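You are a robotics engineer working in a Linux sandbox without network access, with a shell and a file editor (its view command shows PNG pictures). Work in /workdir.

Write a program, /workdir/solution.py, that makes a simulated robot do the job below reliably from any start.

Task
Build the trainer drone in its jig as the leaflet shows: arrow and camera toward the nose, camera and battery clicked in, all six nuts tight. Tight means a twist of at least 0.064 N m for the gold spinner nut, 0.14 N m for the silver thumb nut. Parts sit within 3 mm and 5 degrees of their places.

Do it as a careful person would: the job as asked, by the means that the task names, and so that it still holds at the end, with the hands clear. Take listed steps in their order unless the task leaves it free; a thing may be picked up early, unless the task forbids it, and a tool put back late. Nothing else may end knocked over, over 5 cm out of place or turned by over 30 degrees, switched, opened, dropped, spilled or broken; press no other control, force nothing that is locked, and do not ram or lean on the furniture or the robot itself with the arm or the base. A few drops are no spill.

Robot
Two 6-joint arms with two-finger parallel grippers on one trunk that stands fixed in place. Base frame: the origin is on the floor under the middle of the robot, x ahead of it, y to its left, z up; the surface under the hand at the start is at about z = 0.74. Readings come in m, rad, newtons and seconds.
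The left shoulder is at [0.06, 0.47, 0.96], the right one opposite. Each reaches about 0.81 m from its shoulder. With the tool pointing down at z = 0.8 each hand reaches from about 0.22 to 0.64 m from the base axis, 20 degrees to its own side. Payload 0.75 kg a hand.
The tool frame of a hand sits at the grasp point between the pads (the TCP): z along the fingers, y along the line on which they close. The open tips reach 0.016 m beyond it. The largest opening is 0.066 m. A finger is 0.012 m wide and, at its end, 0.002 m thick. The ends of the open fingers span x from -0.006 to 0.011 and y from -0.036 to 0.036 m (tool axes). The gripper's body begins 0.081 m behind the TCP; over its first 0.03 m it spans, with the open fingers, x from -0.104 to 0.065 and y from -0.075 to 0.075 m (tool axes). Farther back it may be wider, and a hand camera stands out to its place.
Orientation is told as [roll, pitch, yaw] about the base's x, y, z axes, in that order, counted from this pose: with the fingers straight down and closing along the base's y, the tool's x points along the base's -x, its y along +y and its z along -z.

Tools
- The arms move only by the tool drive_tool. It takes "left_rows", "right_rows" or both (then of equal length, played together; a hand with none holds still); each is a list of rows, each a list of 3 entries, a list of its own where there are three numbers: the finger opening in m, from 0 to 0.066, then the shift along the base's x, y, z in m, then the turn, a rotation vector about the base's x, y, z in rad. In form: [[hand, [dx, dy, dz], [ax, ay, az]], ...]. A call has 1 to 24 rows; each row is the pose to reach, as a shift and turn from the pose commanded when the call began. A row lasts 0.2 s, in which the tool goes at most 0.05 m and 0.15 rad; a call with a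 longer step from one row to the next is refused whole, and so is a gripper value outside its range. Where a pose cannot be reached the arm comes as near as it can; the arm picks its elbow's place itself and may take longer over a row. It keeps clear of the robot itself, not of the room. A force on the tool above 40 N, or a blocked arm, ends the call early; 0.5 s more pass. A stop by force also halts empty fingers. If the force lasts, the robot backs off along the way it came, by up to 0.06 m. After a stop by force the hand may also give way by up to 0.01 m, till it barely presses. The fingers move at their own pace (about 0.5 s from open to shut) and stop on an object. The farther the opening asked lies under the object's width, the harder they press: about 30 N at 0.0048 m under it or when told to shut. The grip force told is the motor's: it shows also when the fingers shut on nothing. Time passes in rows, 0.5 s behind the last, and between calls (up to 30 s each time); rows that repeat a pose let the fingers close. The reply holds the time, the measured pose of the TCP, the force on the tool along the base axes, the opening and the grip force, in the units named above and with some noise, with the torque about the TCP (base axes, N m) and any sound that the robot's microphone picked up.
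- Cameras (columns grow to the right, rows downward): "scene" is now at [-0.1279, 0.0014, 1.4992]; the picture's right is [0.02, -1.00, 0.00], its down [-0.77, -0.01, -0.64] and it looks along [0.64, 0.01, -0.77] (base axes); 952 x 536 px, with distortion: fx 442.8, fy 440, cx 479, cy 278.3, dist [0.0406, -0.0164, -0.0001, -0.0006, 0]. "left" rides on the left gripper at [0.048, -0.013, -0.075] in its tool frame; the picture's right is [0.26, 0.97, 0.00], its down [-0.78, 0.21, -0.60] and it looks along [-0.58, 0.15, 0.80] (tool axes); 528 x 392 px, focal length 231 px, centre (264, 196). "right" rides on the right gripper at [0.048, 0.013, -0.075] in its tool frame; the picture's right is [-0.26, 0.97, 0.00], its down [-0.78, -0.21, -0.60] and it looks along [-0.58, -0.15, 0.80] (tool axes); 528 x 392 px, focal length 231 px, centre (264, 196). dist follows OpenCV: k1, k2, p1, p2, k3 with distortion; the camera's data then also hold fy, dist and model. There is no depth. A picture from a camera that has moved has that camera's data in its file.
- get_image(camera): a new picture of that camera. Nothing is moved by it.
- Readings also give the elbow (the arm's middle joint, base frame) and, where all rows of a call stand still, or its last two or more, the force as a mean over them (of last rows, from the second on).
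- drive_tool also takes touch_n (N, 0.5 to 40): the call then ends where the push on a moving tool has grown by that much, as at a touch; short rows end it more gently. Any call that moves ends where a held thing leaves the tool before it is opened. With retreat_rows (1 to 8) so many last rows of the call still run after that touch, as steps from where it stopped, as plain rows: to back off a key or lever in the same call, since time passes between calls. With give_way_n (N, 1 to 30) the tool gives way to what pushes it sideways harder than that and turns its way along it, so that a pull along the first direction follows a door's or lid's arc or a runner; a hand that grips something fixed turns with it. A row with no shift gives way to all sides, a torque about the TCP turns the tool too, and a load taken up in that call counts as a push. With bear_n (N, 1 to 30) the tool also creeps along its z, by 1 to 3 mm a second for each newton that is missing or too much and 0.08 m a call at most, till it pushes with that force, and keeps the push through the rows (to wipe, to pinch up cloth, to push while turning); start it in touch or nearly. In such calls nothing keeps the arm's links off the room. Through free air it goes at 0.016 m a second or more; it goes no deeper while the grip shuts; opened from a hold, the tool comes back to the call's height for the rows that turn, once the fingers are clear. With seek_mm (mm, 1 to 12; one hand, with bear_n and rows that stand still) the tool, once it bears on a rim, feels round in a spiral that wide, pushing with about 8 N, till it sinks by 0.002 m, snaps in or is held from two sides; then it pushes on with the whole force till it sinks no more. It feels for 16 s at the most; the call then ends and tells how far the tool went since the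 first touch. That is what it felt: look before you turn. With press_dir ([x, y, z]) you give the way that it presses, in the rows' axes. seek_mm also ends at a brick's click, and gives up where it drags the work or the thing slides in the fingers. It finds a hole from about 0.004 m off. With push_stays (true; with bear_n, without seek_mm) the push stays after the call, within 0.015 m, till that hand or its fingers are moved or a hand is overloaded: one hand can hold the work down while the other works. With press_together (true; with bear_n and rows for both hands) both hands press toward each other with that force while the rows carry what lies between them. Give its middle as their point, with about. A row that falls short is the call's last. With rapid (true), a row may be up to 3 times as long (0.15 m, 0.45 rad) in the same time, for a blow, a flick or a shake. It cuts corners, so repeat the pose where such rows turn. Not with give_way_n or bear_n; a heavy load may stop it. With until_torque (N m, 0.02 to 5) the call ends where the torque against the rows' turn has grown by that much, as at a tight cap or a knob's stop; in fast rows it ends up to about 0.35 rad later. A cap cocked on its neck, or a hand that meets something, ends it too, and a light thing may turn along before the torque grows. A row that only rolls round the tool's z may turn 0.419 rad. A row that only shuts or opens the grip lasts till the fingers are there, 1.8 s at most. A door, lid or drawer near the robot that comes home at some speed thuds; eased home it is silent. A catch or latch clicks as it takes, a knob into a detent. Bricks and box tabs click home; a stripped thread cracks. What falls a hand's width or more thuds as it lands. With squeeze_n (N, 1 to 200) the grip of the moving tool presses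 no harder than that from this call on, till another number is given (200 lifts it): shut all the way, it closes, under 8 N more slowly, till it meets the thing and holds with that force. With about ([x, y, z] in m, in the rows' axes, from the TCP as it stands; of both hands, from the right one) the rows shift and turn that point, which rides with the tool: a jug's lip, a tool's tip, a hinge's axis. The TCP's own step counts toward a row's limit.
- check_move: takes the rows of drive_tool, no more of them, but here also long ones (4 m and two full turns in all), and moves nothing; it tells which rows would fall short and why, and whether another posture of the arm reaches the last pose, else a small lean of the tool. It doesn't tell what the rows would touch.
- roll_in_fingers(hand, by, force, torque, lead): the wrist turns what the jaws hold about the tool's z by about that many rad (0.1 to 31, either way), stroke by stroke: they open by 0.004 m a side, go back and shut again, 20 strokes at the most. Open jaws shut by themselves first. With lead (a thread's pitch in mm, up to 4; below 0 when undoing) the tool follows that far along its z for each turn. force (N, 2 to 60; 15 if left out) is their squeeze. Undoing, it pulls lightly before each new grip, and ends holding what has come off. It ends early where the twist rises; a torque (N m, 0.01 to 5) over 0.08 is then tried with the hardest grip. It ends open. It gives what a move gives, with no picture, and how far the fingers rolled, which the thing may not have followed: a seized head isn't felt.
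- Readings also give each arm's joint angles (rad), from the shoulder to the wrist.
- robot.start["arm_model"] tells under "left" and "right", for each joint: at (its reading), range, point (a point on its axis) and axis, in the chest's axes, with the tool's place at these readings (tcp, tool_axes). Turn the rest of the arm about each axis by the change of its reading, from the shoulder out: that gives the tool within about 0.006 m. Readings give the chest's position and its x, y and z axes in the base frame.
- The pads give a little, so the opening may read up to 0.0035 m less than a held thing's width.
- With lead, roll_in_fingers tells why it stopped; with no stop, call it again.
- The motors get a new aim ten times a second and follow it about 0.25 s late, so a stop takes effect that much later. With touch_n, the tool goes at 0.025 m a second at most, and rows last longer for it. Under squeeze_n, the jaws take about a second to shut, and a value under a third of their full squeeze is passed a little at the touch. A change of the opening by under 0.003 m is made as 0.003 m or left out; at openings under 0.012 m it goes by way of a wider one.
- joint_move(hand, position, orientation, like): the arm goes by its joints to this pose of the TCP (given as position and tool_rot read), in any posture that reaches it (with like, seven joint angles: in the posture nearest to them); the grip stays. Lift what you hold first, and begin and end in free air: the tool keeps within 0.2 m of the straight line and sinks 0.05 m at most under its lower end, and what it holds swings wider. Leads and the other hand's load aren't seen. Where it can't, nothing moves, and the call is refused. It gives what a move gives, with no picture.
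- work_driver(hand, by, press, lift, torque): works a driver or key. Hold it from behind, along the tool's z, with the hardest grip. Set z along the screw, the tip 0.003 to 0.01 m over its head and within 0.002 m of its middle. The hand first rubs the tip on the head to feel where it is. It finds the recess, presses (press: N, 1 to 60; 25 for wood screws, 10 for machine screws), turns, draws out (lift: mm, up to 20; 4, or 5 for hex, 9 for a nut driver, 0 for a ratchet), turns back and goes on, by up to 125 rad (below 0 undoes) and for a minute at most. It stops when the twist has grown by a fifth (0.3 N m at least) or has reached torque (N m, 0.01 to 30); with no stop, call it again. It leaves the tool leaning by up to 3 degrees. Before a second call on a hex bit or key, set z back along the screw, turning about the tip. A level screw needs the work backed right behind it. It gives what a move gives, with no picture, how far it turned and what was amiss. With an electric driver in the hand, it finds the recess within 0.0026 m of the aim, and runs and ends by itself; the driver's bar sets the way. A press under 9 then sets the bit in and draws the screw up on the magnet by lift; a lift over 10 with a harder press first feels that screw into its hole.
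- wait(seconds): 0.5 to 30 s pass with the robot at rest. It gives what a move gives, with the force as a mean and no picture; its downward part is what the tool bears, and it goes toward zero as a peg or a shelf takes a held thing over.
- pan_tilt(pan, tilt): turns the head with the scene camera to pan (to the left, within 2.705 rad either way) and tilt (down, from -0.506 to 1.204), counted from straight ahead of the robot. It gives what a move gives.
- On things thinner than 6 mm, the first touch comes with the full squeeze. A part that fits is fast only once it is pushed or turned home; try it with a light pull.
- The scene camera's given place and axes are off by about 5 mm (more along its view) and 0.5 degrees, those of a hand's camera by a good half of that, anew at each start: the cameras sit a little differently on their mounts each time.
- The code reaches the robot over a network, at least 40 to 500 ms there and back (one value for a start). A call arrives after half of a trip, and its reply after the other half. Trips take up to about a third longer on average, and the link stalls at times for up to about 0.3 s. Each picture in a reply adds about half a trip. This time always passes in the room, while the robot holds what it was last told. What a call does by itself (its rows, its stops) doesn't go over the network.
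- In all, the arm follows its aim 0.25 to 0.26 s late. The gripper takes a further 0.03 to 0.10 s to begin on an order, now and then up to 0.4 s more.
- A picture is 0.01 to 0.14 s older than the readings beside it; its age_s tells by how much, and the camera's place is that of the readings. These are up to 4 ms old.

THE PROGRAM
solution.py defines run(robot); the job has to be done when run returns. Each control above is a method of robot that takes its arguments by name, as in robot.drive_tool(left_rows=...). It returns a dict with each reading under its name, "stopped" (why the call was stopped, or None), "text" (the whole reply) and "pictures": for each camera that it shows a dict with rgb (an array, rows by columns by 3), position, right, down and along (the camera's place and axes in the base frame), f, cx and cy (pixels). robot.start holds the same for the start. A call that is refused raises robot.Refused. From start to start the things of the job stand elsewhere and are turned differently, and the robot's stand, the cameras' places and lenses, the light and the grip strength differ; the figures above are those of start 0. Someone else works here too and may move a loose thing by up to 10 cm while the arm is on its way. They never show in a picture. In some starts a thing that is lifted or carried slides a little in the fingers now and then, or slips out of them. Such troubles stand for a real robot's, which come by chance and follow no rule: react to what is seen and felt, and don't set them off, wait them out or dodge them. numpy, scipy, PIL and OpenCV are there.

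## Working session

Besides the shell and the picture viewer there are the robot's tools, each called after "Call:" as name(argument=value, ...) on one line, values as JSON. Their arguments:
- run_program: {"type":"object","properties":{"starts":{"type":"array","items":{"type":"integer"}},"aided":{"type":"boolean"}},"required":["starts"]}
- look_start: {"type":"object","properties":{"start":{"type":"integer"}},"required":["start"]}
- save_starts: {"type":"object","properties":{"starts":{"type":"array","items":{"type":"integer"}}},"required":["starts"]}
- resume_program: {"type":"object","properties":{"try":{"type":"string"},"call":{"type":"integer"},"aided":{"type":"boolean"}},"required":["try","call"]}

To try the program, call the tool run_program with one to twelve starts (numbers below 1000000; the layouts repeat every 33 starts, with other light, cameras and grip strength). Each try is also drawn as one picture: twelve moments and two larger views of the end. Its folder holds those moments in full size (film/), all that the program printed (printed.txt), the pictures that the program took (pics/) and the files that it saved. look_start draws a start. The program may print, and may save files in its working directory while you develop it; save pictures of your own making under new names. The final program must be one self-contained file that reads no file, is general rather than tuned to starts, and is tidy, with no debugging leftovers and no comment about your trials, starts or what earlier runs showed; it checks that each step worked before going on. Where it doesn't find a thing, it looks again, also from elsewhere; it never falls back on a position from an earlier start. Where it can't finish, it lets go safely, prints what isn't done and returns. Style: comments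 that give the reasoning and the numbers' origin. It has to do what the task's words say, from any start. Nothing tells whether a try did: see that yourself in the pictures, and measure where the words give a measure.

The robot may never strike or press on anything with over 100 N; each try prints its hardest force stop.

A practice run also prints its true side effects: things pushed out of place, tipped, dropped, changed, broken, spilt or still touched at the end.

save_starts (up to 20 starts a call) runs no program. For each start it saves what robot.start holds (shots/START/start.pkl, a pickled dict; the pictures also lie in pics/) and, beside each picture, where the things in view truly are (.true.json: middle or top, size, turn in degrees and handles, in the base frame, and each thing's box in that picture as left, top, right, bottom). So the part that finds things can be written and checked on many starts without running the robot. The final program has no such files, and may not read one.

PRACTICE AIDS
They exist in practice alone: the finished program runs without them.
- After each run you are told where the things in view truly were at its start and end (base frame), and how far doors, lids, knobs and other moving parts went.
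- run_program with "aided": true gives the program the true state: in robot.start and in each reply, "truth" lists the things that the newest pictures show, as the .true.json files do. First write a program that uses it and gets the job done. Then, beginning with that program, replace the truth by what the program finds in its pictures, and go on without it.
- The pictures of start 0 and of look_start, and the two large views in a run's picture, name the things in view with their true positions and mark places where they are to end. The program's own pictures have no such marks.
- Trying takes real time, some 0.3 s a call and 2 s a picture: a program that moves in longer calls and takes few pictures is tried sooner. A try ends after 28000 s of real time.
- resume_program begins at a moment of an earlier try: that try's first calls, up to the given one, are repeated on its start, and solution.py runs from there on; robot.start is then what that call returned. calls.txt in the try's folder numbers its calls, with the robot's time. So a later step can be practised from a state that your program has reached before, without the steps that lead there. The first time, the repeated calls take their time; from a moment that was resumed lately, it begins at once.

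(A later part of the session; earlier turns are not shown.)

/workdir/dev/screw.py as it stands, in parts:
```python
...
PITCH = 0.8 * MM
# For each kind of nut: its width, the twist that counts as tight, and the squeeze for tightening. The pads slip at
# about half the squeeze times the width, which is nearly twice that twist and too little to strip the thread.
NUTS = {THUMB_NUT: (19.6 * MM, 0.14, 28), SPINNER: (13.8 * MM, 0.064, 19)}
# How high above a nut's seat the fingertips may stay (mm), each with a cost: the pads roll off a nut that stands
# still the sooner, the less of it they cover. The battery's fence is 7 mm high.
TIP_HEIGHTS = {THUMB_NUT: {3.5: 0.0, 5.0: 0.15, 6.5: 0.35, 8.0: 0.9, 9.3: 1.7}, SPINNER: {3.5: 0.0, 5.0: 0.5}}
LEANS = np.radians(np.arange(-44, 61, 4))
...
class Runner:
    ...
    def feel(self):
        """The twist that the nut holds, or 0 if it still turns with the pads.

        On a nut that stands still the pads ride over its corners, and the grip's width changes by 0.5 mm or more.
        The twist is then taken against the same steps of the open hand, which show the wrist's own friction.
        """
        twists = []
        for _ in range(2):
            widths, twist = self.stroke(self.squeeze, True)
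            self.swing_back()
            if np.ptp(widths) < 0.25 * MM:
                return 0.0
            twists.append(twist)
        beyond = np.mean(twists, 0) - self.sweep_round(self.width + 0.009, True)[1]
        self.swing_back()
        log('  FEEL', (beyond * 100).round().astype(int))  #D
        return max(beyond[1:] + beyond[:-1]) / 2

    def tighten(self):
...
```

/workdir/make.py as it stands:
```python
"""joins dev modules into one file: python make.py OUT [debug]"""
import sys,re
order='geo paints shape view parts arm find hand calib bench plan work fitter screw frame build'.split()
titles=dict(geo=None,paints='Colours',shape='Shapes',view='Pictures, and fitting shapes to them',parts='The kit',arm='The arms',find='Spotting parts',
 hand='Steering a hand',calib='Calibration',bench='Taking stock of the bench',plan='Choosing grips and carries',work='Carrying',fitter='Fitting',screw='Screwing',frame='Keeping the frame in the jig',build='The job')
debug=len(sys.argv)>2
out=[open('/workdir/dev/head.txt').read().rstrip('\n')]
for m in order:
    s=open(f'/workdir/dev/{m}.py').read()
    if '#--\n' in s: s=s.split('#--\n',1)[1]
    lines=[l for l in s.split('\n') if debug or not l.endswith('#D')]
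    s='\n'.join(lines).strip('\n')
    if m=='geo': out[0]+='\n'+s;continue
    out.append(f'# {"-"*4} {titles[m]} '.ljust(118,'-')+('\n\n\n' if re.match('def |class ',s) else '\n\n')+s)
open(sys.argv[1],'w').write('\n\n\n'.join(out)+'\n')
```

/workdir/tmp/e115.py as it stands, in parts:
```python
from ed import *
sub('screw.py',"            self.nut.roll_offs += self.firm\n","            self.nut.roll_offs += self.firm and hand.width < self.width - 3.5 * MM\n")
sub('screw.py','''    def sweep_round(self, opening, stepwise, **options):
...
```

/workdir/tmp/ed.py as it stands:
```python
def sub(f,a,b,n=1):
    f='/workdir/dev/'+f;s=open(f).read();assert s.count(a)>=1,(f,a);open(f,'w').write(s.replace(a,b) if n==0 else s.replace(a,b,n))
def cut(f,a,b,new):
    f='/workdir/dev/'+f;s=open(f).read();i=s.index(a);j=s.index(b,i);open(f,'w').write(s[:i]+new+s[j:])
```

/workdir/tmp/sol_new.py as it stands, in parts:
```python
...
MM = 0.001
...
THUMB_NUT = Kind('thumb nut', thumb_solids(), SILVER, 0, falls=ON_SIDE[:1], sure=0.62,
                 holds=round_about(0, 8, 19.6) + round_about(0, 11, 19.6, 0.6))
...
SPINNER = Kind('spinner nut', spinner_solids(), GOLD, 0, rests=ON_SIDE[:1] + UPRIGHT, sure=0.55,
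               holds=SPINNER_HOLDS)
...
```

Call:
resume_program(try="054_start161", call=2352, aided=false)

```text
start 161: the program ran to its end; ended at 7196 s after 480 calls; force stops 3, the hardest at 40 N; side effects: none; picture: runs/063_start161/film.png
truly, at the start (base frame, m): bottom plate middle [0.604, -0.265, 0.777], turned 81.0 degrees; red motor arm middle [0.353, -0.204, 0.76], turned -23.0 degrees; red motor arm middle [0.392, -0.331, 0.76], turned -89.0 degrees; grey motor arm middle [0.608, -0.547, 0.76], turned 13.0 degrees; grey motor arm middle [0.391, -0.486, 0.76], turned -132.0 degrees; clamp plate middle [0.619, -0.367, 0.763], turned -97.0 degrees; autopilot board middle [0.461, -0.225, 0.748], turned -64.0 degrees; battery plate middle [0.553, -0.469, 0.755], turned -84.0 degrees; white propeller middle [0.454, 0.327, 0.764], turned 0.0 degrees; blue propeller middle [0.586, 0.329, 0.764], turned 0.0 degrees; white propeller middle [0.448, 0.164, 0.747], turned 27.0 degrees; blue propeller middle [0.586, 0.193, 0.764], turned 0.0 degrees; yellow camera middle [0.641, -0.086, 0.751], turned 35.0 degrees; silver thumb nut middle [0.645, 0.092, 0.746], turned -31.0 degrees; silver thumb nut middle [0.349, 0.226, 0.746], turned 61.0 degrees; trainer battery middle [0.358, -0.063, 0.756], turned -168.0 degrees
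truly, at the end (base frame, m): bottom plate middle [0.493, -0.05, 0.791], turned -90.0 degrees; red motor arm middle [0.452, 0.002, 0.787], turned 135.0 degrees; red motor arm middle [0.452, -0.103, 0.787], turned -135.0 degrees; grey motor arm middle [0.556, -0.104, 0.787], turned -48.0 degrees; grey motor arm middle [0.558, 0.002, 0.787], turned 44.0 degrees; clamp plate middle [0.504, -0.05, 0.787], turned -90.0 degrees; autopilot board middle [0.504, -0.05, 0.783], turned -90.0 degrees; battery plate middle [0.505, -0.05, 0.808], turned 90.0 degrees; white propeller middle [0.415, 0.022, 0.796], turned -96.0 degrees; blue propeller middle [0.406, -0.147, 0.796], turned -143.0 degrees; white propeller middle [0.589, -0.155, 0.796], turned -85.0 degrees; blue propeller middle [0.599, 0.05, 0.796], turned 64.0 degrees; yellow camera middle [0.426, -0.051, 0.781], turned -90.0 degrees; silver thumb nut middle [0.557, -0.05, 0.812], turned -166.0 degrees; silver thumb nut middle [0.453, -0.05, 0.812], turned -104.0 degrees; trainer battery middle [0.505, -0.05, 0.822], turned 90.0 degrees
```

```bash
cd /workdir; cp tmp/sol_055.py solution.py; d=$(ls -d runs/*_start161 | tail -1); echo $d; grep "stroke\|FE\|TROUBLE\|STOP\|again\|TIGHT\|Error\|END\|felt\|true up\|FINI\|raised" $d/out.txt | grep -v "stroke 10" | sed 's/  */ /g' | cut -c1-150
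```

```text
runs/063_start161
2354 stroke right 44.00 lean -32.00 firm pad 11.69
2370 stroke 28 [2.1 0.5 1.1] [-0.5 1. 0.8] [184 178 176 180 185 189 187] [ -8 -14 13 37 25 30 22]
2378 stroke 28 [0.9 0. 0.7] [0.4 0.7 0.3] [184 178 178 180 185 187 189] [ -7 -15 13 25 23 23 20]
2387 FEEL [ 1 -5 17 39 26 13 12]
 6191 s The thumb nut is felt to hold 0.32 N m.
2392 TIGHT 0.01 
2394 stroke left 48.00 lean -40.00 firm pad 9.01
2411 stroke 19 [-0.4 2.3 -0.3] [ 1.7 0.5 -0.2] [131 131 131 130 128 128 130 131] [ 3 0 -7 -4 -11 -4 2 1]
2420 stroke 19 [-0.6 0.9 0.4] [1.9 0.3 0.7] [131 131 131 130 128 128 130 131] [-2 2 -2 -7 -9 4 -1 2]
2430 FEEL [12 1 -1 -3 -6 5 5 8]
 6260 s The spinner nut is felt to hold 0.07 N m.
2435 TIGHT -0.99 
2437 stroke right 48.00 lean -24.00 firm pad 8.27
2454 stroke 19 [-0.4 -1. -2.2] [ 0.6 -1.2 -1.6] [131 130 128 126 128 130 131 131] [ 1 3 -2 2 8 7 4 3]
2463 stroke 19 [-0. -1.3 -1. ] [ 1. -0.9 -1.1] [131 131 128 126 128 130 131 131] [-3 -6 -5 3 8 3 4 2]
2473 FEEL [ 4 0 2 8 15 12 10 9]
 6326 s The spinner nut is felt to hold 0.13 N m.
2478 TIGHT 1.91 
2518 stroke right 128.00 lean 0.00 pad 6.50
2522 TROUBLE the spinner nut is not where it should be 
2550 TROUBLE no hand gets at the spinner nut 
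2560 TROUBLE the spinner nut is not where it should be 
2598 TROUBLE the fingers missed the spinner nut 
2608 frame raised -0.14
2673 stroke right 128.00 lean 0.00 pad 6.50
2725 stroke right 48.00 lean 0.00 firm pad 6.50
2739 stroke 19 [-0.2 1.7 0. ] [-1. 0.3 -0.5] [126 126 126 126 130 131 131 131] [-1 11 16 9 20 12 15 3]
2748 stroke 19 [-0.9 -0.6 -0.2] [-0.1 0.6 -0. ] [131 130 128 126 130 131 131 131] [11 8 9 20 16 20 12 14]
2758 FEEL [ 4 3 8 8 11 8 8 0]
 7043 s The spinner nut is felt to hold 0.09 N m.
2763 TIGHT -0.35 
2772 true up -5.89 
2772 stroke left 80.00 lean -40.00 pad 9.01
2778 again [-1.206 0.987 -2.183]
2784 STOP drive_tool stopped in row 5 (left hand): the force on the tool passed its limit at 40 N (the readings are from after the stop); the commande
2790 true up -5.36 
2790 stroke left 80.00 lean -40.00 pad 9.01
2798 STOP drive_tool stopped in row 4 (left hand): the force on the tool passed its limit at 40 N (the readings are from after the stop); the commande
2804 true up -5.18 
2804 stroke left 80.00 lean -40.00 pad 9.01
2812 STOP drive_tool stopped in row 5 (left hand): the force on the tool passed its limit at 40 N (the readings are from after the stop); the commande
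2826 frame raised -0.33
2832 FINISHED ['a thumb nut not felt to be tight', 'a spinner nut not felt to be tight']
2832 END rss 268 cpu 84.60 clock 7195.50 wall 790.68
```

```bash
cd /workdir/tmp; cat > e116.py <<'E'
from ed import *
cut('screw.py','# For each kind of nut','# How high above','''# For each kind of nut: its width, the twist that counts as tight, and the squeeze for tightening. The pads slip at
# a little under half the squeeze times the width, which is about twice that twist and too little to strip the thread.
NUTS = {THUMB_NUT: (19.6 * MM, 0.14, 28), SPINNER: (13.8 * MM, 0.064, 23)}
# A felt twist is the highest of several noisy readings, which overstates it by about this much.
TWIST_BIAS = 0.02
''')
sub('screw.py',"        return max(beyond[1:] + beyond[:-1]) / 2\n","        return max(beyond[1:] + beyond[:-1]) / 2 - TWIST_BIAS\n")
E
python e116.py; cd ..; awk '$1>=2495 && $1<=2530' runs/063_start161/out.txt | cut -c1-170 | head -50; grep -n "self.squeeze" dev/*.py | grep -v x10
```

```text
2496 in hand [1.7 0.1 -0.0 | 0.0 -0.1 0.4] 0.42 13.00
2496    slid [2.2 0.0 -1.1 | 0.0 0.1 0.3] 0.43
2496    slid [1.9 0.9 2.5 | -2.2 24.3 -2.0] 0.63
2496 MARK held clock 6375 cpu 9 wall 174 step 19
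2499 in hand [-0.4 -0.1 0.5 | -0.0 0.1 -0.2] 0.49 13.00
2499    slid [-1.2 0.0 2.5 | -0.0 0.1 -0.2] 0.54
2499 frame [-0.9 0.7 -0.6 | -0.2 -0.2 -0.1]
2499 hub [-1.6 -2.4 0.6 | -0.0 0.1 -0.8] 0.66
2501 in hand [-0.2 0.0 0.1 | -0.0 0.1 -0.2] 0.55 13.00
2501    slid [-0.5 0.1 0.6 | -0.0 0.1 -0.2] 0.55
2501 frame [-1.1 0.8 -0.5 | -0.1 -0.1 -0.1]
2501 hub [-1.6 -2.4 0.7 | -0.0 0.1 -0.8] 0.66
2503 peck [3.626 2.119] [3.3 2.5 6.1] [ 4.3  1.4 -0.3] inf
2504 in hand [-0.2 0.3 0.1 | -0.0 0.2 -0.2] 0.51 13.00
2504    slid [-0.9 0.5 2.0 | -0.0 -0.1 0.1] 0.53
2504 frame [-0.7 0.7 -0.7 | -0.2 -0.1 -0.0]
2504 hub [-1.5 -2.1 0.9 | -0.0 0.1 -0.8] 0.63
2504 probed [ 4.1  1.3 -0.2]
2506 peck [-3.108 -1.816] [-4.5 -0.4  2.6] [-3.4 -1.7 -0. ] 2.50
2507 in hand [-0.2 0.1 0.2 | -0.1 0.2 -0.3] 0.54 13.00
2507    slid [0.1 0.1 -0.3 | -0.0 0.2 -0.2] 0.55
2507 frame [-1.1 1.2 -0.6 | -0.3 -0.1 -0.1]
2507 hub [-2.0 -2.6 0.9 | 0.0 0.1 -0.9] 0.67
2507 probed [-3.5 -1.6 -0.4]
2509 peck [ 0.435 -0.457] [-0.2  0.1  5.8] [ 1.7 -1.4 -0.3] 2.46
2511 peck [ 0.467 -0.226] [-0.3  1.9  3.2] [ 1.3  0.  -0.7] 2.04
2513 peck [ 0.025 -1.001] [-0.3 -0.7  8.1] [ 0.4 -3.5  1.9] 4.53
2515 peck [-0.001 -0.439] [-1.6  1.3  0.2] [ 1.   0.9 -3.7] -3.11
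2516 in hand [-0.0 0.1 -0.0 | -0.0 0.2 -0.2] 0.59 13.00
2516    slid [0.2 -0.0 -0.5 | -0.0 0.1 -0.2] 0.59
2516 frame [-0.5 0.6 -0.9 | -0.0 -0.1 0.0]
2516 hub [-2.6 -2.9 1.0 | -0.0 0.1 -0.5] 0.66
2516 seen 3 [ 0.3  2.1 -3.2]
2516 MARK engaged clock 6408 cpu 12 wall 199 step 19
2516 down [1.2 1.7 -3.2 | -0.4 -0.1 -0.3]
2518 stroke right 128.00 lean 0.00  pad 6.50
2522 frame [0.1 -1.0 0.6 | 0.3 0.1 0.1]
2522    match 0.12 0.01
2522 TROUBLE the spinner nut is not where it should be 
2522 MARK trouble clock 6427 cpu 12 wall 211 step 19
2528 AUDIT [-0.3 -0.7 0.5 | -0.4 0.3 0.1] 0.43 free [-0.3 -0.6 0.6 | -0.5 0.4 0.2] 0.43 off 0.32 
dev/screw.py:66:        self.width, self.tight, self.squeeze = NUTS[nut.kind]
dev/screw.py:231:            widths, twist = self.stroke(self.squeeze, True)
dev/screw.py:248:            self.turn(PITCH if nut.to_go > HEIGHT_DOUBT + PITCH else PITCH / 2, self.squeeze)
dev/screw.py:258:        hand.send([0.0] * 3, squeeze_n=self.squeeze)
```

```bash
cd /workdir; python make.py solution.py; python tmp/lint.py solution.py; cp solution.py tmp/sol_064.py; cp -r dev tmp/dev_064; wc solution.py; diff <(cat tmp/sol_055.py) solution.py | head -400
```

```text
dups {'PAINTS': [92, 123]}
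undefined z in top 0
undefined hold in top 0
undefined angle in top 0
undefined s in top 0
undefined k in top 0
attrs only stored []
3130 lines; longest 140 over 140: 0 over 150 []
  3129  21866 163633 solution.py
1202c1202,1203
<     Of a nut: to_go is how far down it is yet to be turned, and stood how high it last looked when it was thought tight.
---
>     Of a nut: to_go is how far down it is yet to be turned, stood how high it last looked when it was thought tight,
>     was_down tells that it has run down its thread, twist is what it was last felt to hold, and the rest are counts.
1207c1208,1209
<     to_go, stood, tightenings, draws = 4 * MM, np.inf, 0, 0
---
>     to_go, stood, was_down, twist = 4 * MM, np.inf, False, 0.0
>     roll_offs, tightenings, draws = 0, 0, 0
2410,2411c2412,2415
< # 0.4 to 0.7 times the squeeze times the width, which is well over that twist and too little to strip the thread.
< NUTS = {THUMB_NUT: (19.6 * MM, 0.14, 28), SPINNER: (13.8 * MM, 0.064, 19)}
---
> # a little under half the squeeze times the width, which is about twice that twist and too little to strip the thread.
> NUTS = {THUMB_NUT: (19.6 * MM, 0.14, 28), SPINNER: (13.8 * MM, 0.064, 23)}
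> # A felt twist is the highest of several noisy readings, which overstates it by about this much.
> TWIST_BIAS = 0.02
2413,2414c2417,2419
< # still the sooner, the less of it they cover. At 9.3 mm they pass over the battery's fence.
< TIP_HEIGHTS = {THUMB_NUT: {3.5: 0.0, 5.0: 0.15, 6.5: 0.35, 9.3: 1.7}, SPINNER: {3.5: 0.0, 5.0: 0.5}}
---
> # still the sooner, the less of it they cover. The battery's fence is 7 mm high.
> TIP_HEIGHTS = {THUMB_NUT: {3.5: 0.0, 5.0: 0.15, 6.5: 0.35, 8.0: 0.9, 9.3: 1.7}, SPINNER: {3.5: 0.0, 5.0: 0.5}}
> LEANS = np.radians(np.arange(-44, 61, 4))
2422c2427
< def best_stroke(hands, room, kind, seat, firm):
---
> def best_stroke(hands, room, nut, seat, firm):
2425c2430,2431
<     A light stroke is as long as fits in one call, 128 degrees. A firm one is deep, and ends after 48 degrees.
---
>     A light stroke is as long as fits in one call, 128 degrees. A firm one is deep, and spans the 45 degrees from one of
>     the nut's flats to the next. Under 36 degrees it might miss the edge of a flat, which is what takes the twist.
2427,2428c2433,2437
<     best, longest, width = (-np.inf, None, None, 0), 12 if firm else 32, NUTS[kind][0]
<     for hand, (low, price), lean in itertools.product(hands, TIP_HEIGHTS[kind].items(), np.radians(np.arange(-44, 61, 4))):
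---
>     kind, longest = nut.kind, 12 if firm else 32
>     best, width = (-np.inf, None, None, 0), NUTS[kind][0]
>     # A leaning finger ends in a V. It covers both edges of a flat best if it is pushed on by a third of the nut's width.
>     pushes = {width / 3: 0.0, width / 6: 0.7} if firm else {0.0: 0.0}
>     for hand, (low, price), push, lean in itertools.product(hands, TIP_HEIGHTS[kind].items(), pushes, LEANS):
2430c2439
<         price = price if firm else 0.2 * price + 0.3 * (lean > 0.25)
---
>         price = price + pushes[push] * abs(math.sin(lean)) if firm else 0.2 * price + 0.3 * (lean > 0.25)
2435c2444,2445
<         tools = np.array([pose(rot_z(heading), seat[:3, 3]) for heading in headings]) @ pose(R, (low * MM + tip_drop(lean)) * UP - R @ PAD)
---
>         pad = (low * MM + tip_drop(lean)) * UP + push * R[:, 2] * (1, 1, 0)
>         tools = np.array([pose(rot_z(heading), seat[:3, 3]) for heading in headings]) @ pose(R, pad - R @ PAD)
2448,2449c2458,2459
<                 worth = (math.log(run - 1.5) - price - 1.5 * (not opens[i]) - 0.8 * cost[i - run:i + 1].max()
<                          - 15 * steps[i - run:i, 1].mean())
---
>                 worth = (math.log(run - 1.5) - 4 * (run < 9) - price - 1.5 * (not opens[i])
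>                          - 0.8 * cost[i - run:i + 1].max() - 15 * steps[i - run:i, 1].mean())
2466c2476
<         self.hand, self.first, self.sweep = best_stroke(fitter.hands, room, nut.kind, seat, firm)
---
>         self.hand, self.first, self.sweep = best_stroke(fitter.hands, room, nut, seat, firm)
2472,2476c2482,2483
<         self.lay_out(self.sweep)
< 
<     def lay_out(self, sweep):
<         """Divides a sweep into rows of 8 degrees, with three shorter ones at each end."""
<         count = np.arange(round(sweep / (2 * HEADING_STEP)) + 3)
---
>         # A stroke is divided into rows of 8 degrees, with three shorter ones at each end.
>         count = np.arange(round(self.sweep / (2 * HEADING_STEP)) + 3)
2479c2486,2490
<         self.laid_out = np.array([turned(self.first, rot_z(-sweep * share), self.seat[:3, 3]) for share in self.shares])
---
> 
>     def along(self, shares, up=0.0):
>         """The tool's poses at some shares of the sweep."""
>         return np.array([shifted(turned(self.first, rot_z(-self.sweep * share), self.seat[:3, 3]), self.centre + up * UP)
>                          for share in shares])
2483c2494
<         return pose(None, self.centre) @ self.laid_out
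---
>         return self.along(self.shares)
2498,2502d2508
<     def path_through(self, tools):
<         """Joint angles for some poses and a last, slight clockwise roll, so that the wrist's friction always reads alike."""
<         path = self.hand.joints_for(tools)
<         return np.vstack([path, path[-1] + (0, 0, 0, 0, 0, 0.02 * MIRROR[self.hand.side])])
< 
2529,2530c2535,2536
<         # While the nut stands high, the fingers keep farther from what lies below.
<         rise = 0.5 * np.clip(self.height - 2 * MM, 0, 3.5 * MM)
---
>         # While the nut stands high, the fingers keep farther from what lies below. Pads that rolled off it were too high.
>         rise = 0.5 * np.clip(self.height - 2 * MM, 0, 3.5 * MM) - self.firm * min(nut.roll_offs, 2) * MM
2537c2543
<         path = self.path_through(arch[::-1])
---
>         path = hand.joints_for(arch[::-1])
2555,2557c2561,2577
<     def stroke(self, squeeze):
<         """Grips the nut and sweeps round. Returns by how much the twist then exceeds that on the open hand."""
<         hand, idle = self.hand, self.twist
---
>     def sweep_round(self, opening, stepwise, **options):
>         """Sweeps round in one call, or in calls of 6 degrees. Returns the grip's width and the twist after each."""
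>         hand, readings = self.hand, []
>         shares = np.linspace(0, 1, round(self.sweep / 0.105) + 1) if stepwise else self.shares
>         # Open fingers keep off what lies below. A grip bears down a little, so as not to lift the drone.
>         first, *ahead = hand.leads(hand.joints_for(self.along(shares, (2 if opening else -0.7) * MM)))
>         calls = [[aim] for aim in ahead] if stepwise else [[*ahead, ahead[-1]]]
>         calls[0][:0] = opening, first, first
>         for steps in calls:
>             hand.send(steps, **options)
>             readings.append((hand.width, self.twist))
>         hand.doubt += 0.05 * (len(calls) - 1)
>         return np.transpose(readings)
> 
>     def stroke(self, squeeze, stepwise=False):
>         """Grips the nut and sweeps round."""
>         hand = self.hand
2560,2561d2579
<         # The hand bears down a little while it grips, so as not to lift the drone. No nut takes as much as 0.8 N m.
<         ahead = hand.leads(self.path_through(pose(None, -0.7 * MM * UP) @ self.tools))
2563,2564c2581,2585
<             hand.send([0.0, ahead[0], *ahead, ahead[-1]], squeeze_n=squeeze, until_torque=0.8)
<         except Stopped:
---
>             # No nut takes as much as 0.8 N m.
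>             readings = self.sweep_round(0.0, stepwise, squeeze_n=squeeze, until_torque=0.8)
>             if abs(hand.width - self.width) > 3.5 * MM or heard(hand.reply, 'crack'):
>                 raise Trouble(f'the {self.nut.kind.name} gives way')
>         except Trouble:
2566a2588
>             self.nut.roll_offs += self.firm and hand.width < self.width - 3.5 * MM
2568,2569d2589
<         if abs(hand.width - self.width) > 3.5 * MM or heard(hand.reply, 'crack'):
<             raise Trouble(f'the {self.nut.kind.name} gives way')
2573c2593
<         return self.twist - idle
---
>         return readings
2595a2616,2619
>             if stalls > 2 and self.nut.was_down:
>                 # It only looks high. It is on its thread, and to lift it off would be to lift the drone.
>                 self.nut.to_go = 0.0
>                 return
2602c2626,2630
<         """The twist that the nut holds. It rises and falls with the nut's facets, so the strokes differ in length."""
---
>         """The twist that the nut holds, or 0 if it still turns with the pads.
> 
>         On a nut that stands still the pads ride over its corners, and the grip's width changes by 0.5 mm or more.
>         The twist is then taken against the same steps of the open hand, which show the wrist's own friction.
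>         """
2604,2606c2632,2633
<         for share in (1.0, 0.8, 0.6) * 2:
<             self.lay_out(share * self.sweep)
<             twists.append(self.stroke(self.squeeze))
---
>         for _ in range(2):
>             widths, twist = self.stroke(self.squeeze, True)
2608,2609c2635,2640
<         self.lay_out(self.sweep)
<         return sorted(twists)[-2]
---
>             if np.ptp(widths) < 0.25 * MM:
>                 return 0.0
>             twists.append(twist)
>         beyond = np.mean(twists, 0) - self.sweep_round(self.width + 0.009, True)[1]
>         self.swing_back()
>         return max(beyond[1:] + beyond[:-1]) / 2 - TWIST_BIAS
2612,2618c2643,2647
<         """Makes the strokes that are still to go, in the last of which the pads slip, and measures the twist.
< 
<         The wrist's torque is a rough gauge, so it also does if the nut has had three more turns than it has room for.
<         """
<         while self.nut.to_go > -3 * PITCH:
<             drop = min(PITCH, self.nut.to_go - 4 * self.drop)
<             if drop < self.drop and self.feel() > self.tight:
---
>         """Turns the nut until it is felt to hold its twist, or has had three more turns than it has room for."""
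>         nut = self.nut
>         while nut.to_go > -3 * PITCH:
>             nut.twist = self.feel()
>             if nut.twist > self.tight:
2620c2649
<             self.turn(drop if drop >= self.drop else PITCH / 2, self.squeeze)
---
>             self.turn(PITCH if nut.to_go > HEIGHT_DOUBT + PITCH else PITCH / 2, self.squeeze)
2667,2668c2696,2703
<         sd = [0.008, 0.008, 0.003, 0.04, 0.04, 0.1]
<         T, match = fits([T for T, _ in fits(starts, sd, (10, 5), 80)[:4]], sd, (5, 3, 2))[0]
---
>         sd, T, match = [0.008, 0.008, 0.003, 0.04, 0.04, 0.1], self.jig, 0.0
>         # A frame that is found whole matches by 0.35 or more. A fit under that may have caught the top part alone.
>         for _ in range(4):
>             if match < 0.35:
>                 T, match = max((T, match), *fits([T for T, _ in fits(starts, sd, (10, 5), 80)[:4]], sd, (5, 3, 2)),
>                                key=lambda found: found[1])
>                 pivot = apply(T @ inv(self.jig), top.middle)
>                 starts = [turned(T, rot(turn), pivot) for turn in itertools.product((-0.08, 0, 0.08), (-0.08, 0, 0.08), (-0.12, 0, 0.12))]
2975a3011
>             runner.nut.was_down = True
2983a3020
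>             self.say(f'The {nut.kind.name} is felt to hold {nut.twist:.2f} N m.')
2985a3023,3028
>             if self.height(step) > NEARLY_DOWN:
>                 # The strokes may have worked the frame up onto a tab, and the nut with it.
>                 nut.T = shifted(nut.T, -self.height(step) * UP)
>                 self.seat_frame()
>                 self.press_frame()
>                 self.view_nut(nut)
3070c3113,3114
<         return unfitted + [f'a {part.kind.name} not tight' for part in self.built if part.kind in NUTS and not part.tightenings]
---
>         return unfitted + [f'a {part.kind.name} not felt to be tight' for part in self.built
>                            if part.kind in NUTS and part.twist < NUTS[part.kind][1]]
3079c3123
<         builder.say('The drone is built.')
---
>         builder.say(', but '.join(['The drone is built', *builder.undone()]) + '.')
```

Call:
run_program(starts=[181,182,183,184,185,186,187,188,189,190,191,192])

```text
start 181: the program ran to its end; ended at 5981 s after 2390 calls; force stops 0; side effects: none; picture: runs/064_start181/film.png
truly, at the start (base frame, m): bottom plate middle [0.534, -0.268, 0.777], turned -93.0 degrees; red motor arm middle [0.342, -0.176, 0.76], turned -15.0 degrees; red motor arm middle [0.366, -0.3, 0.76], turned 6.0 degrees; grey motor arm middle [0.326, -0.417, 0.76], turned -18.0 degrees; grey motor arm middle [0.45, -0.574, 0.76], turned -2.0 degrees; clamp plate middle [0.525, -0.358, 0.765], turned -93.0 degrees; autopilot board middle [0.357, 0.09, 0.748], turned 23.0 degrees; battery plate middle [0.595, -0.466, 0.751], turned -74.0 degrees; white propeller middle [0.414, 0.325, 0.757], turned 3.0 degrees; blue propeller middle [0.536, 0.329, 0.764],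 turned 0.0 degrees; white propeller middle [0.393, 0.207, 0.75], turned 11.0 degrees; blue propeller middle [0.536, 0.193, 0.764], turned 0.0 degrees; yellow camera middle [0.29, 0.162, 0.751], turned -165.0 degrees; silver thumb nut middle [0.561, 0.293, 0.746], turned 172.0 degrees; silver thumb nut middle [0.501, 0.158, 0.746], turned 121.0 degrees; trainer battery middle [0.607, 0.075, 0.756], turned 67.0 degrees
truly, at the end (base frame, m): bottom plate middle [0.443, -0.05, 0.791], turned -90.0 degrees; red motor arm middle [0.402, 0.003, 0.787], turned 135.0 degrees; red motor arm middle [0.403, -0.103, 0.787], turned -135.0 degrees; grey motor arm middle [0.508, 0.003, 0.787], turned 45.0 degrees; grey motor arm middle [0.508, -0.103, 0.788], turned -45.0 degrees; clamp plate middle [0.455, -0.05, 0.787], turned 90.0 degrees; autopilot board middle [0.455, -0.05, 0.783], turned -90.0 degrees; battery plate middle [0.455, -0.05, 0.808], turned -90.0 degrees; white propeller middle [0.382, 0.036, 0.796], turned -2.0 degrees; blue propeller middle [0.373, -0.124, 0.796], turned 64.0 degrees; white propeller middle [0.555, -0.147, 0.796], turned -33.0 degrees; blue propeller middle [0.553, 0.049, 0.796], turned 47.0 degrees; yellow camera middle [0.376, -0.05, 0.781], turned -90.0 degrees; silver thumb nut middle [0.507, -0.05, 0.812], turned 65.0 degrees; silver thumb nut middle [0.403, -0.05, 0.812], turned -37.0 degrees; trainer battery middle [0.455, -0.05, 0.822], turned 90.0 degrees
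  451 s  Part 1: bottom plate
  539 s  Part 2: grey motor arm
  648 s  Part 3: grey motor arm
  703 s  Part 4: red motor arm
  756 s  Mishap: the red motor arm has tipped in the fingers.
  799 s  Mishap: the red motor arm is not where it should be.
  906 s  Part 5: red motor arm
  975 s  Part 6: clamp plate
 1042 s  Part 7: camera
 1201 s  Part 8: autopilot board
 1226 s  Mishap: the autopilot board has moved.
 1354 s  Part 9: battery plate
 1420 s  Part 10: thumb nut
 1701 s  Part 11: thumb nut
 1942 s  Mishap: the thumb nut is not where it should be.
 3091 s  The thumb nut is felt to hold 0.21 N m.
 3229 s  The thumb nut is felt to hold 0.24 N m.
 3282 s  The thumb nut is felt to hold 0.24 N m.
 3292 s  Part 12: battery
 3359 s  Part 13: blue propeller
 3438 s  Mishap: the blue propeller has tipped in the fingers.
 3548 s  Part 14: white propeller
 3686 s  Part 15: white propeller
 3779 s  Mishap: the fingers missed the white propeller.
 3884 s  Part 16: blue propeller
 3995 s  Part 17: spinner nut
 4476 s  The spinner nut is felt to hold 0.14 N m.
 4485 s  Part 18: spinner nut
 4934 s  The spinner nut is felt to hold 0.17 N m.
 4943 s  Part 19: spinner nut
 5395 s  The spinner nut is felt to hold 0.14 N m.
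 5404 s  Part 20: spinner nut
 5816 s  The spinner nut is felt to hold 0.13 N m.
 5971 s  The drone is built.

start 182: the program ran to its end; ended at 5213 s after 2204 calls; force stops 9, the hardest at 40 N; side effects: none; picture: runs/064_start182/film.png
truly, at the start (base frame, m): bottom plate middle [0.637, -0.134, 0.771], turned -161.0 degrees; red motor arm middle [0.404, -0.178, 0.76], turned 18.0 degrees; red motor arm middle [0.435, -0.444, 0.76], turned 130.0 degrees; grey motor arm middle [0.358, -0.264, 0.76], turned 11.0 degrees; grey motor arm middle [0.328, -0.437, 0.76], turned 72.0 degrees; clamp plate middle [0.647, -0.27, 0.761], turned -91.0 degrees; autopilot board middle [0.363, 0.186, 0.748], turned 136.0 degrees; battery plate middle [0.56, -0.338, 0.755], turned -90.0 degrees; white propeller middle [0.454, 0.427, 0.764], turned 0.0 degrees; blue propeller middle [0.586, 0.429, 0.764], turned 0.0 degrees; white propeller middle [0.474, 0.292, 0.75], turned 6.0 degrees; blue propeller middle [0.6, 0.296, 0.75], turned 5.0 degrees; yellow camera middle [0.386, -0.097, 0.751], turned -118.0 degrees; silver thumb nut middle [0.379, 0.119, 0.746], turned -7.0 degrees; silver thumb nut middle [0.451, 0.174, 0.746], turned 150.0 degrees; trainer battery middle [0.302, 0.029, 0.756], turned 56.0 degrees
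truly, at the end (base frame, m): bottom plate middle [0.492, 0.05, 0.791], turned -90.0 degrees; red motor arm middle [0.451, 0.103, 0.788], turned 135.0 degrees; red motor arm middle [0.452, -0.002, 0.788], turned -135.0 degrees; grey motor arm middle [0.558, 0.102, 0.787], turned 44.0 degrees; grey motor arm middle [0.556, -0.003, 0.788], turned -46.0 degrees; clamp plate middle [0.505, 0.051, 0.787], turned -90.0 degrees; autopilot board middle [0.504, 0.051, 0.783], turned -90.0 degrees; battery plate middle [0.505, 0.05, 0.808], turned -90.0 degrees; white propeller middle [0.423, 0.125, 0.796], turned -61.0 degrees; blue propeller middle [0.428, -0.029, 0.796], turned 29.0 degrees; white propeller middle [0.604, -0.034, 0.796], turned 22.0 degrees; blue propeller middle [0.604, 0.126, 0.796], turned -47.0 degrees; yellow camera middle [0.426, 0.05, 0.781], turned -91.0 degrees; silver thumb nut middle [0.452, 0.05, 0.813], turned 17.0 degrees; silver thumb nut middle [0.556, 0.05, 0.812], turned -114.0 degrees; trainer battery middle [0.505, 0.05, 0.822], turned 90.0 degrees
 row 6 (left hand): the held thing left the tool; the commanded pose is now the measured one.
  758 s  Part 5: red motor arm
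  815 s  Part 6: clamp plate
  873 s  Part 7: camera
  896 s  Mishap: the camera has moved.
 1139 s  Part 8: autopilot board
 1202 s  Part 9: battery plate
 1267 s  Mishap: the battery plate is not where it should be.
 1371 s  Part 10: thumb nut
 1919 s  Part 11: thumb nut
 1925 s  Mishap: the left hand was stopped: stopped in row 5 (left hand): the force on the tool passed its limit at 40 N (the readings are from after the stop); the commanded pose is now the measured one.
 1932 s  Mishap: the left hand was stopped: stopped in row 5 (left hand): the force on the tool passed its limit at 40 N (the readings are from after the stop); the commanded pose is now the measured one.
 1937 s  Mishap: the left hand was stopped: stopped in row 4 (left hand): the force on the tool passed its limit at 40 N (the readings are from after the stop); the commanded pose is now the measured one.
 2106 s  Mishap: the left hand was stopped: stopped in row 16 (left hand): the held thing left the tool; the commanded pose is now the measured one.
 2539 s  The thumb nut is felt to hold 0.23 N m.
 2568 s  Mishap: the left hand was stopped: stopped in row 1 (left hand): the held thing left the tool; the commanded pose is now the measured one.
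 2632 s  The thumb nut is felt to hold 0.20 N m.
 2683 s  The thumb nut is felt to hold 0.26 N m.
 2693 s  Part 12: battery
 2704 s  Mishap: the battery is not where it should be.
 2800 s  Part 13: blue propeller
 2870 s  Part 14: white propeller
 3003 s  Part 15: white propeller
 3075 s  Part 16: blue propeller
 3158 s  Part 17: spinner nut
 3477 s  Mishap: the left hand was stopped: stopped in row 7 (left hand): the force on the tool passed its limit at 40 N (the readings are from after the stop); the commanded pose is now the measured one.
 3485 s  Mishap: the left hand was stopped: stopped in row 5 (left hand): the force on the tool passed its limit at 40 N (the readings are from after the stop); the commanded pose is now the measured one.
 3533 s  The spinner nut is felt to hold 0.16 N m.
 3542 s  Part 18: spinner nut
 4014 s  The spinner nut is felt to hold 0.10 N m.
 4023 s  Part 19: spinner nut
 4378 s  The spinner nut is felt to hold 0.11 N m.
 4387 s  Part 20: spinner nut
 4846 s  The spinner nut is felt to hold 0.11 N m.
 4999 s  Mishap: the fingers do not get round the spinner nut.
 5203 s  The drone is built.

start 183: the program ran to its end; ended at 4892 s after 1980 calls; force stops 0; side effects: none; picture: runs/064_start183/film.png
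truly, at the start (base frame, m): bottom plate middle [0.669, -0.177, 0.767], turned 3.0 degrees; red motor arm middle [0.43, -0.18, 0.76], turned 158.0 degrees; red motor arm middle [0.418, -0.096, 0.76], turned -176.0 degrees; grey motor arm middle [0.417, -0.265, 0.76], turned -3.0 degrees; grey motor arm middle [0.481, -0.467, 0.76], turned 3.0 degrees; clamp plate middle [0.56, -0.258, 0.765], turned -90.0 degrees; autopilot board middle [0.422, 0.187, 0.748], turned -115.0 degrees; battery plate middle [0.561, -0.365, 0.755], turned -77.0 degrees; white propeller middle [0.454, 0.427, 0.764], turned 0.0 degrees; blue propeller middle [0.586, 0.429, 0.764], turned 0.0 degrees; white propeller middle [0.439, 0.298, 0.764], turned 2.0 degrees; blue propeller middle [0.602, 0.299, 0.75], turned 1.0 degrees; yellow camera middle [0.314, 0.215, 0.751], turned -24.0 degrees; silver thumb nut middle [0.374, 0.093, 0.746], turned 30.0 degrees; silver thumb nut middle [0.333, 0.083, 0.746], turned -179.0 degrees; trainer battery middle [0.347, 0.018, 0.756], turned -47.0 degrees
truly, at the end (base frame, m): bottom plate middle [0.493, 0.05, 0.791], turned -90.0 degrees; red motor arm middle [0.451, -0.001, 0.787], turned -136.0 degrees; red motor arm middle [0.452, 0.103, 0.787], turned 134.0 degrees; grey motor arm middle [0.557, 0.104, 0.787], turned 46.0 degrees; grey motor arm middle [0.557, -0.003, 0.787], turned -47.0 degrees; clamp plate middle [0.504, 0.05, 0.787], turned -90.0 degrees; autopilot board middle [0.504, 0.05, 0.783], turned -90.0 degrees; battery plate middle [0.505, 0.05, 0.808], turned -90.0 degrees; white propeller middle [0.431, 0.132, 0.796], turned -23.0 degrees; blue propeller middle [0.414, -0.05, 0.796], turned -101.0 degrees; white propeller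 middle [0.595, -0.053, 0.796], turned -68.0 degrees; blue propeller middle [0.599, 0.128, 0.796], turned -60.0 degrees; yellow camera middle [0.426, 0.05, 0.781], turned -90.0 degrees; silver thumb nut middle [0.557, 0.05, 0.812], turned -89.0 degrees; silver thumb nut middle [0.453, 0.05, 0.812], turned -179.0 degrees; trainer battery middle [0.505, 0.05, 0.822], turned -90.0 degrees
  311 s  Part 1: bottom plate
  418 s  Part 2: grey motor arm
  484 s  Mishap: the grey motor arm is not where it should be.
  580 s  Part 3: grey motor arm
  649 s  Part 4: red motor arm
  714 s  Part 5: red motor arm
  777 s  Part 6: clamp plate
  833 s  Part 7: camera
  955 s  Part 8: autopilot board
 1032 s  Part 9: battery plate
 1148 s  Part 10: thumb nut
 1582 s  Part 11: thumb nut
 2051 s  Mishap: the thumb nut has risen.
 2138 s  The thumb nut is felt to hold 0.21 N m.
 2283 s  The thumb nut is felt to hold 0.14 N m.
 2344 s  The thumb nut is felt to hold 0.23 N m.
 2358 s  Part 12: battery
 2388 s  Mishap: the left hand was stopped: stopped in row 6 (left hand): the held thing left the tool; the commanded pose is now the measured one.
 2473 s  Part 13: blue propeller
 2551 s  Part 14: white propeller
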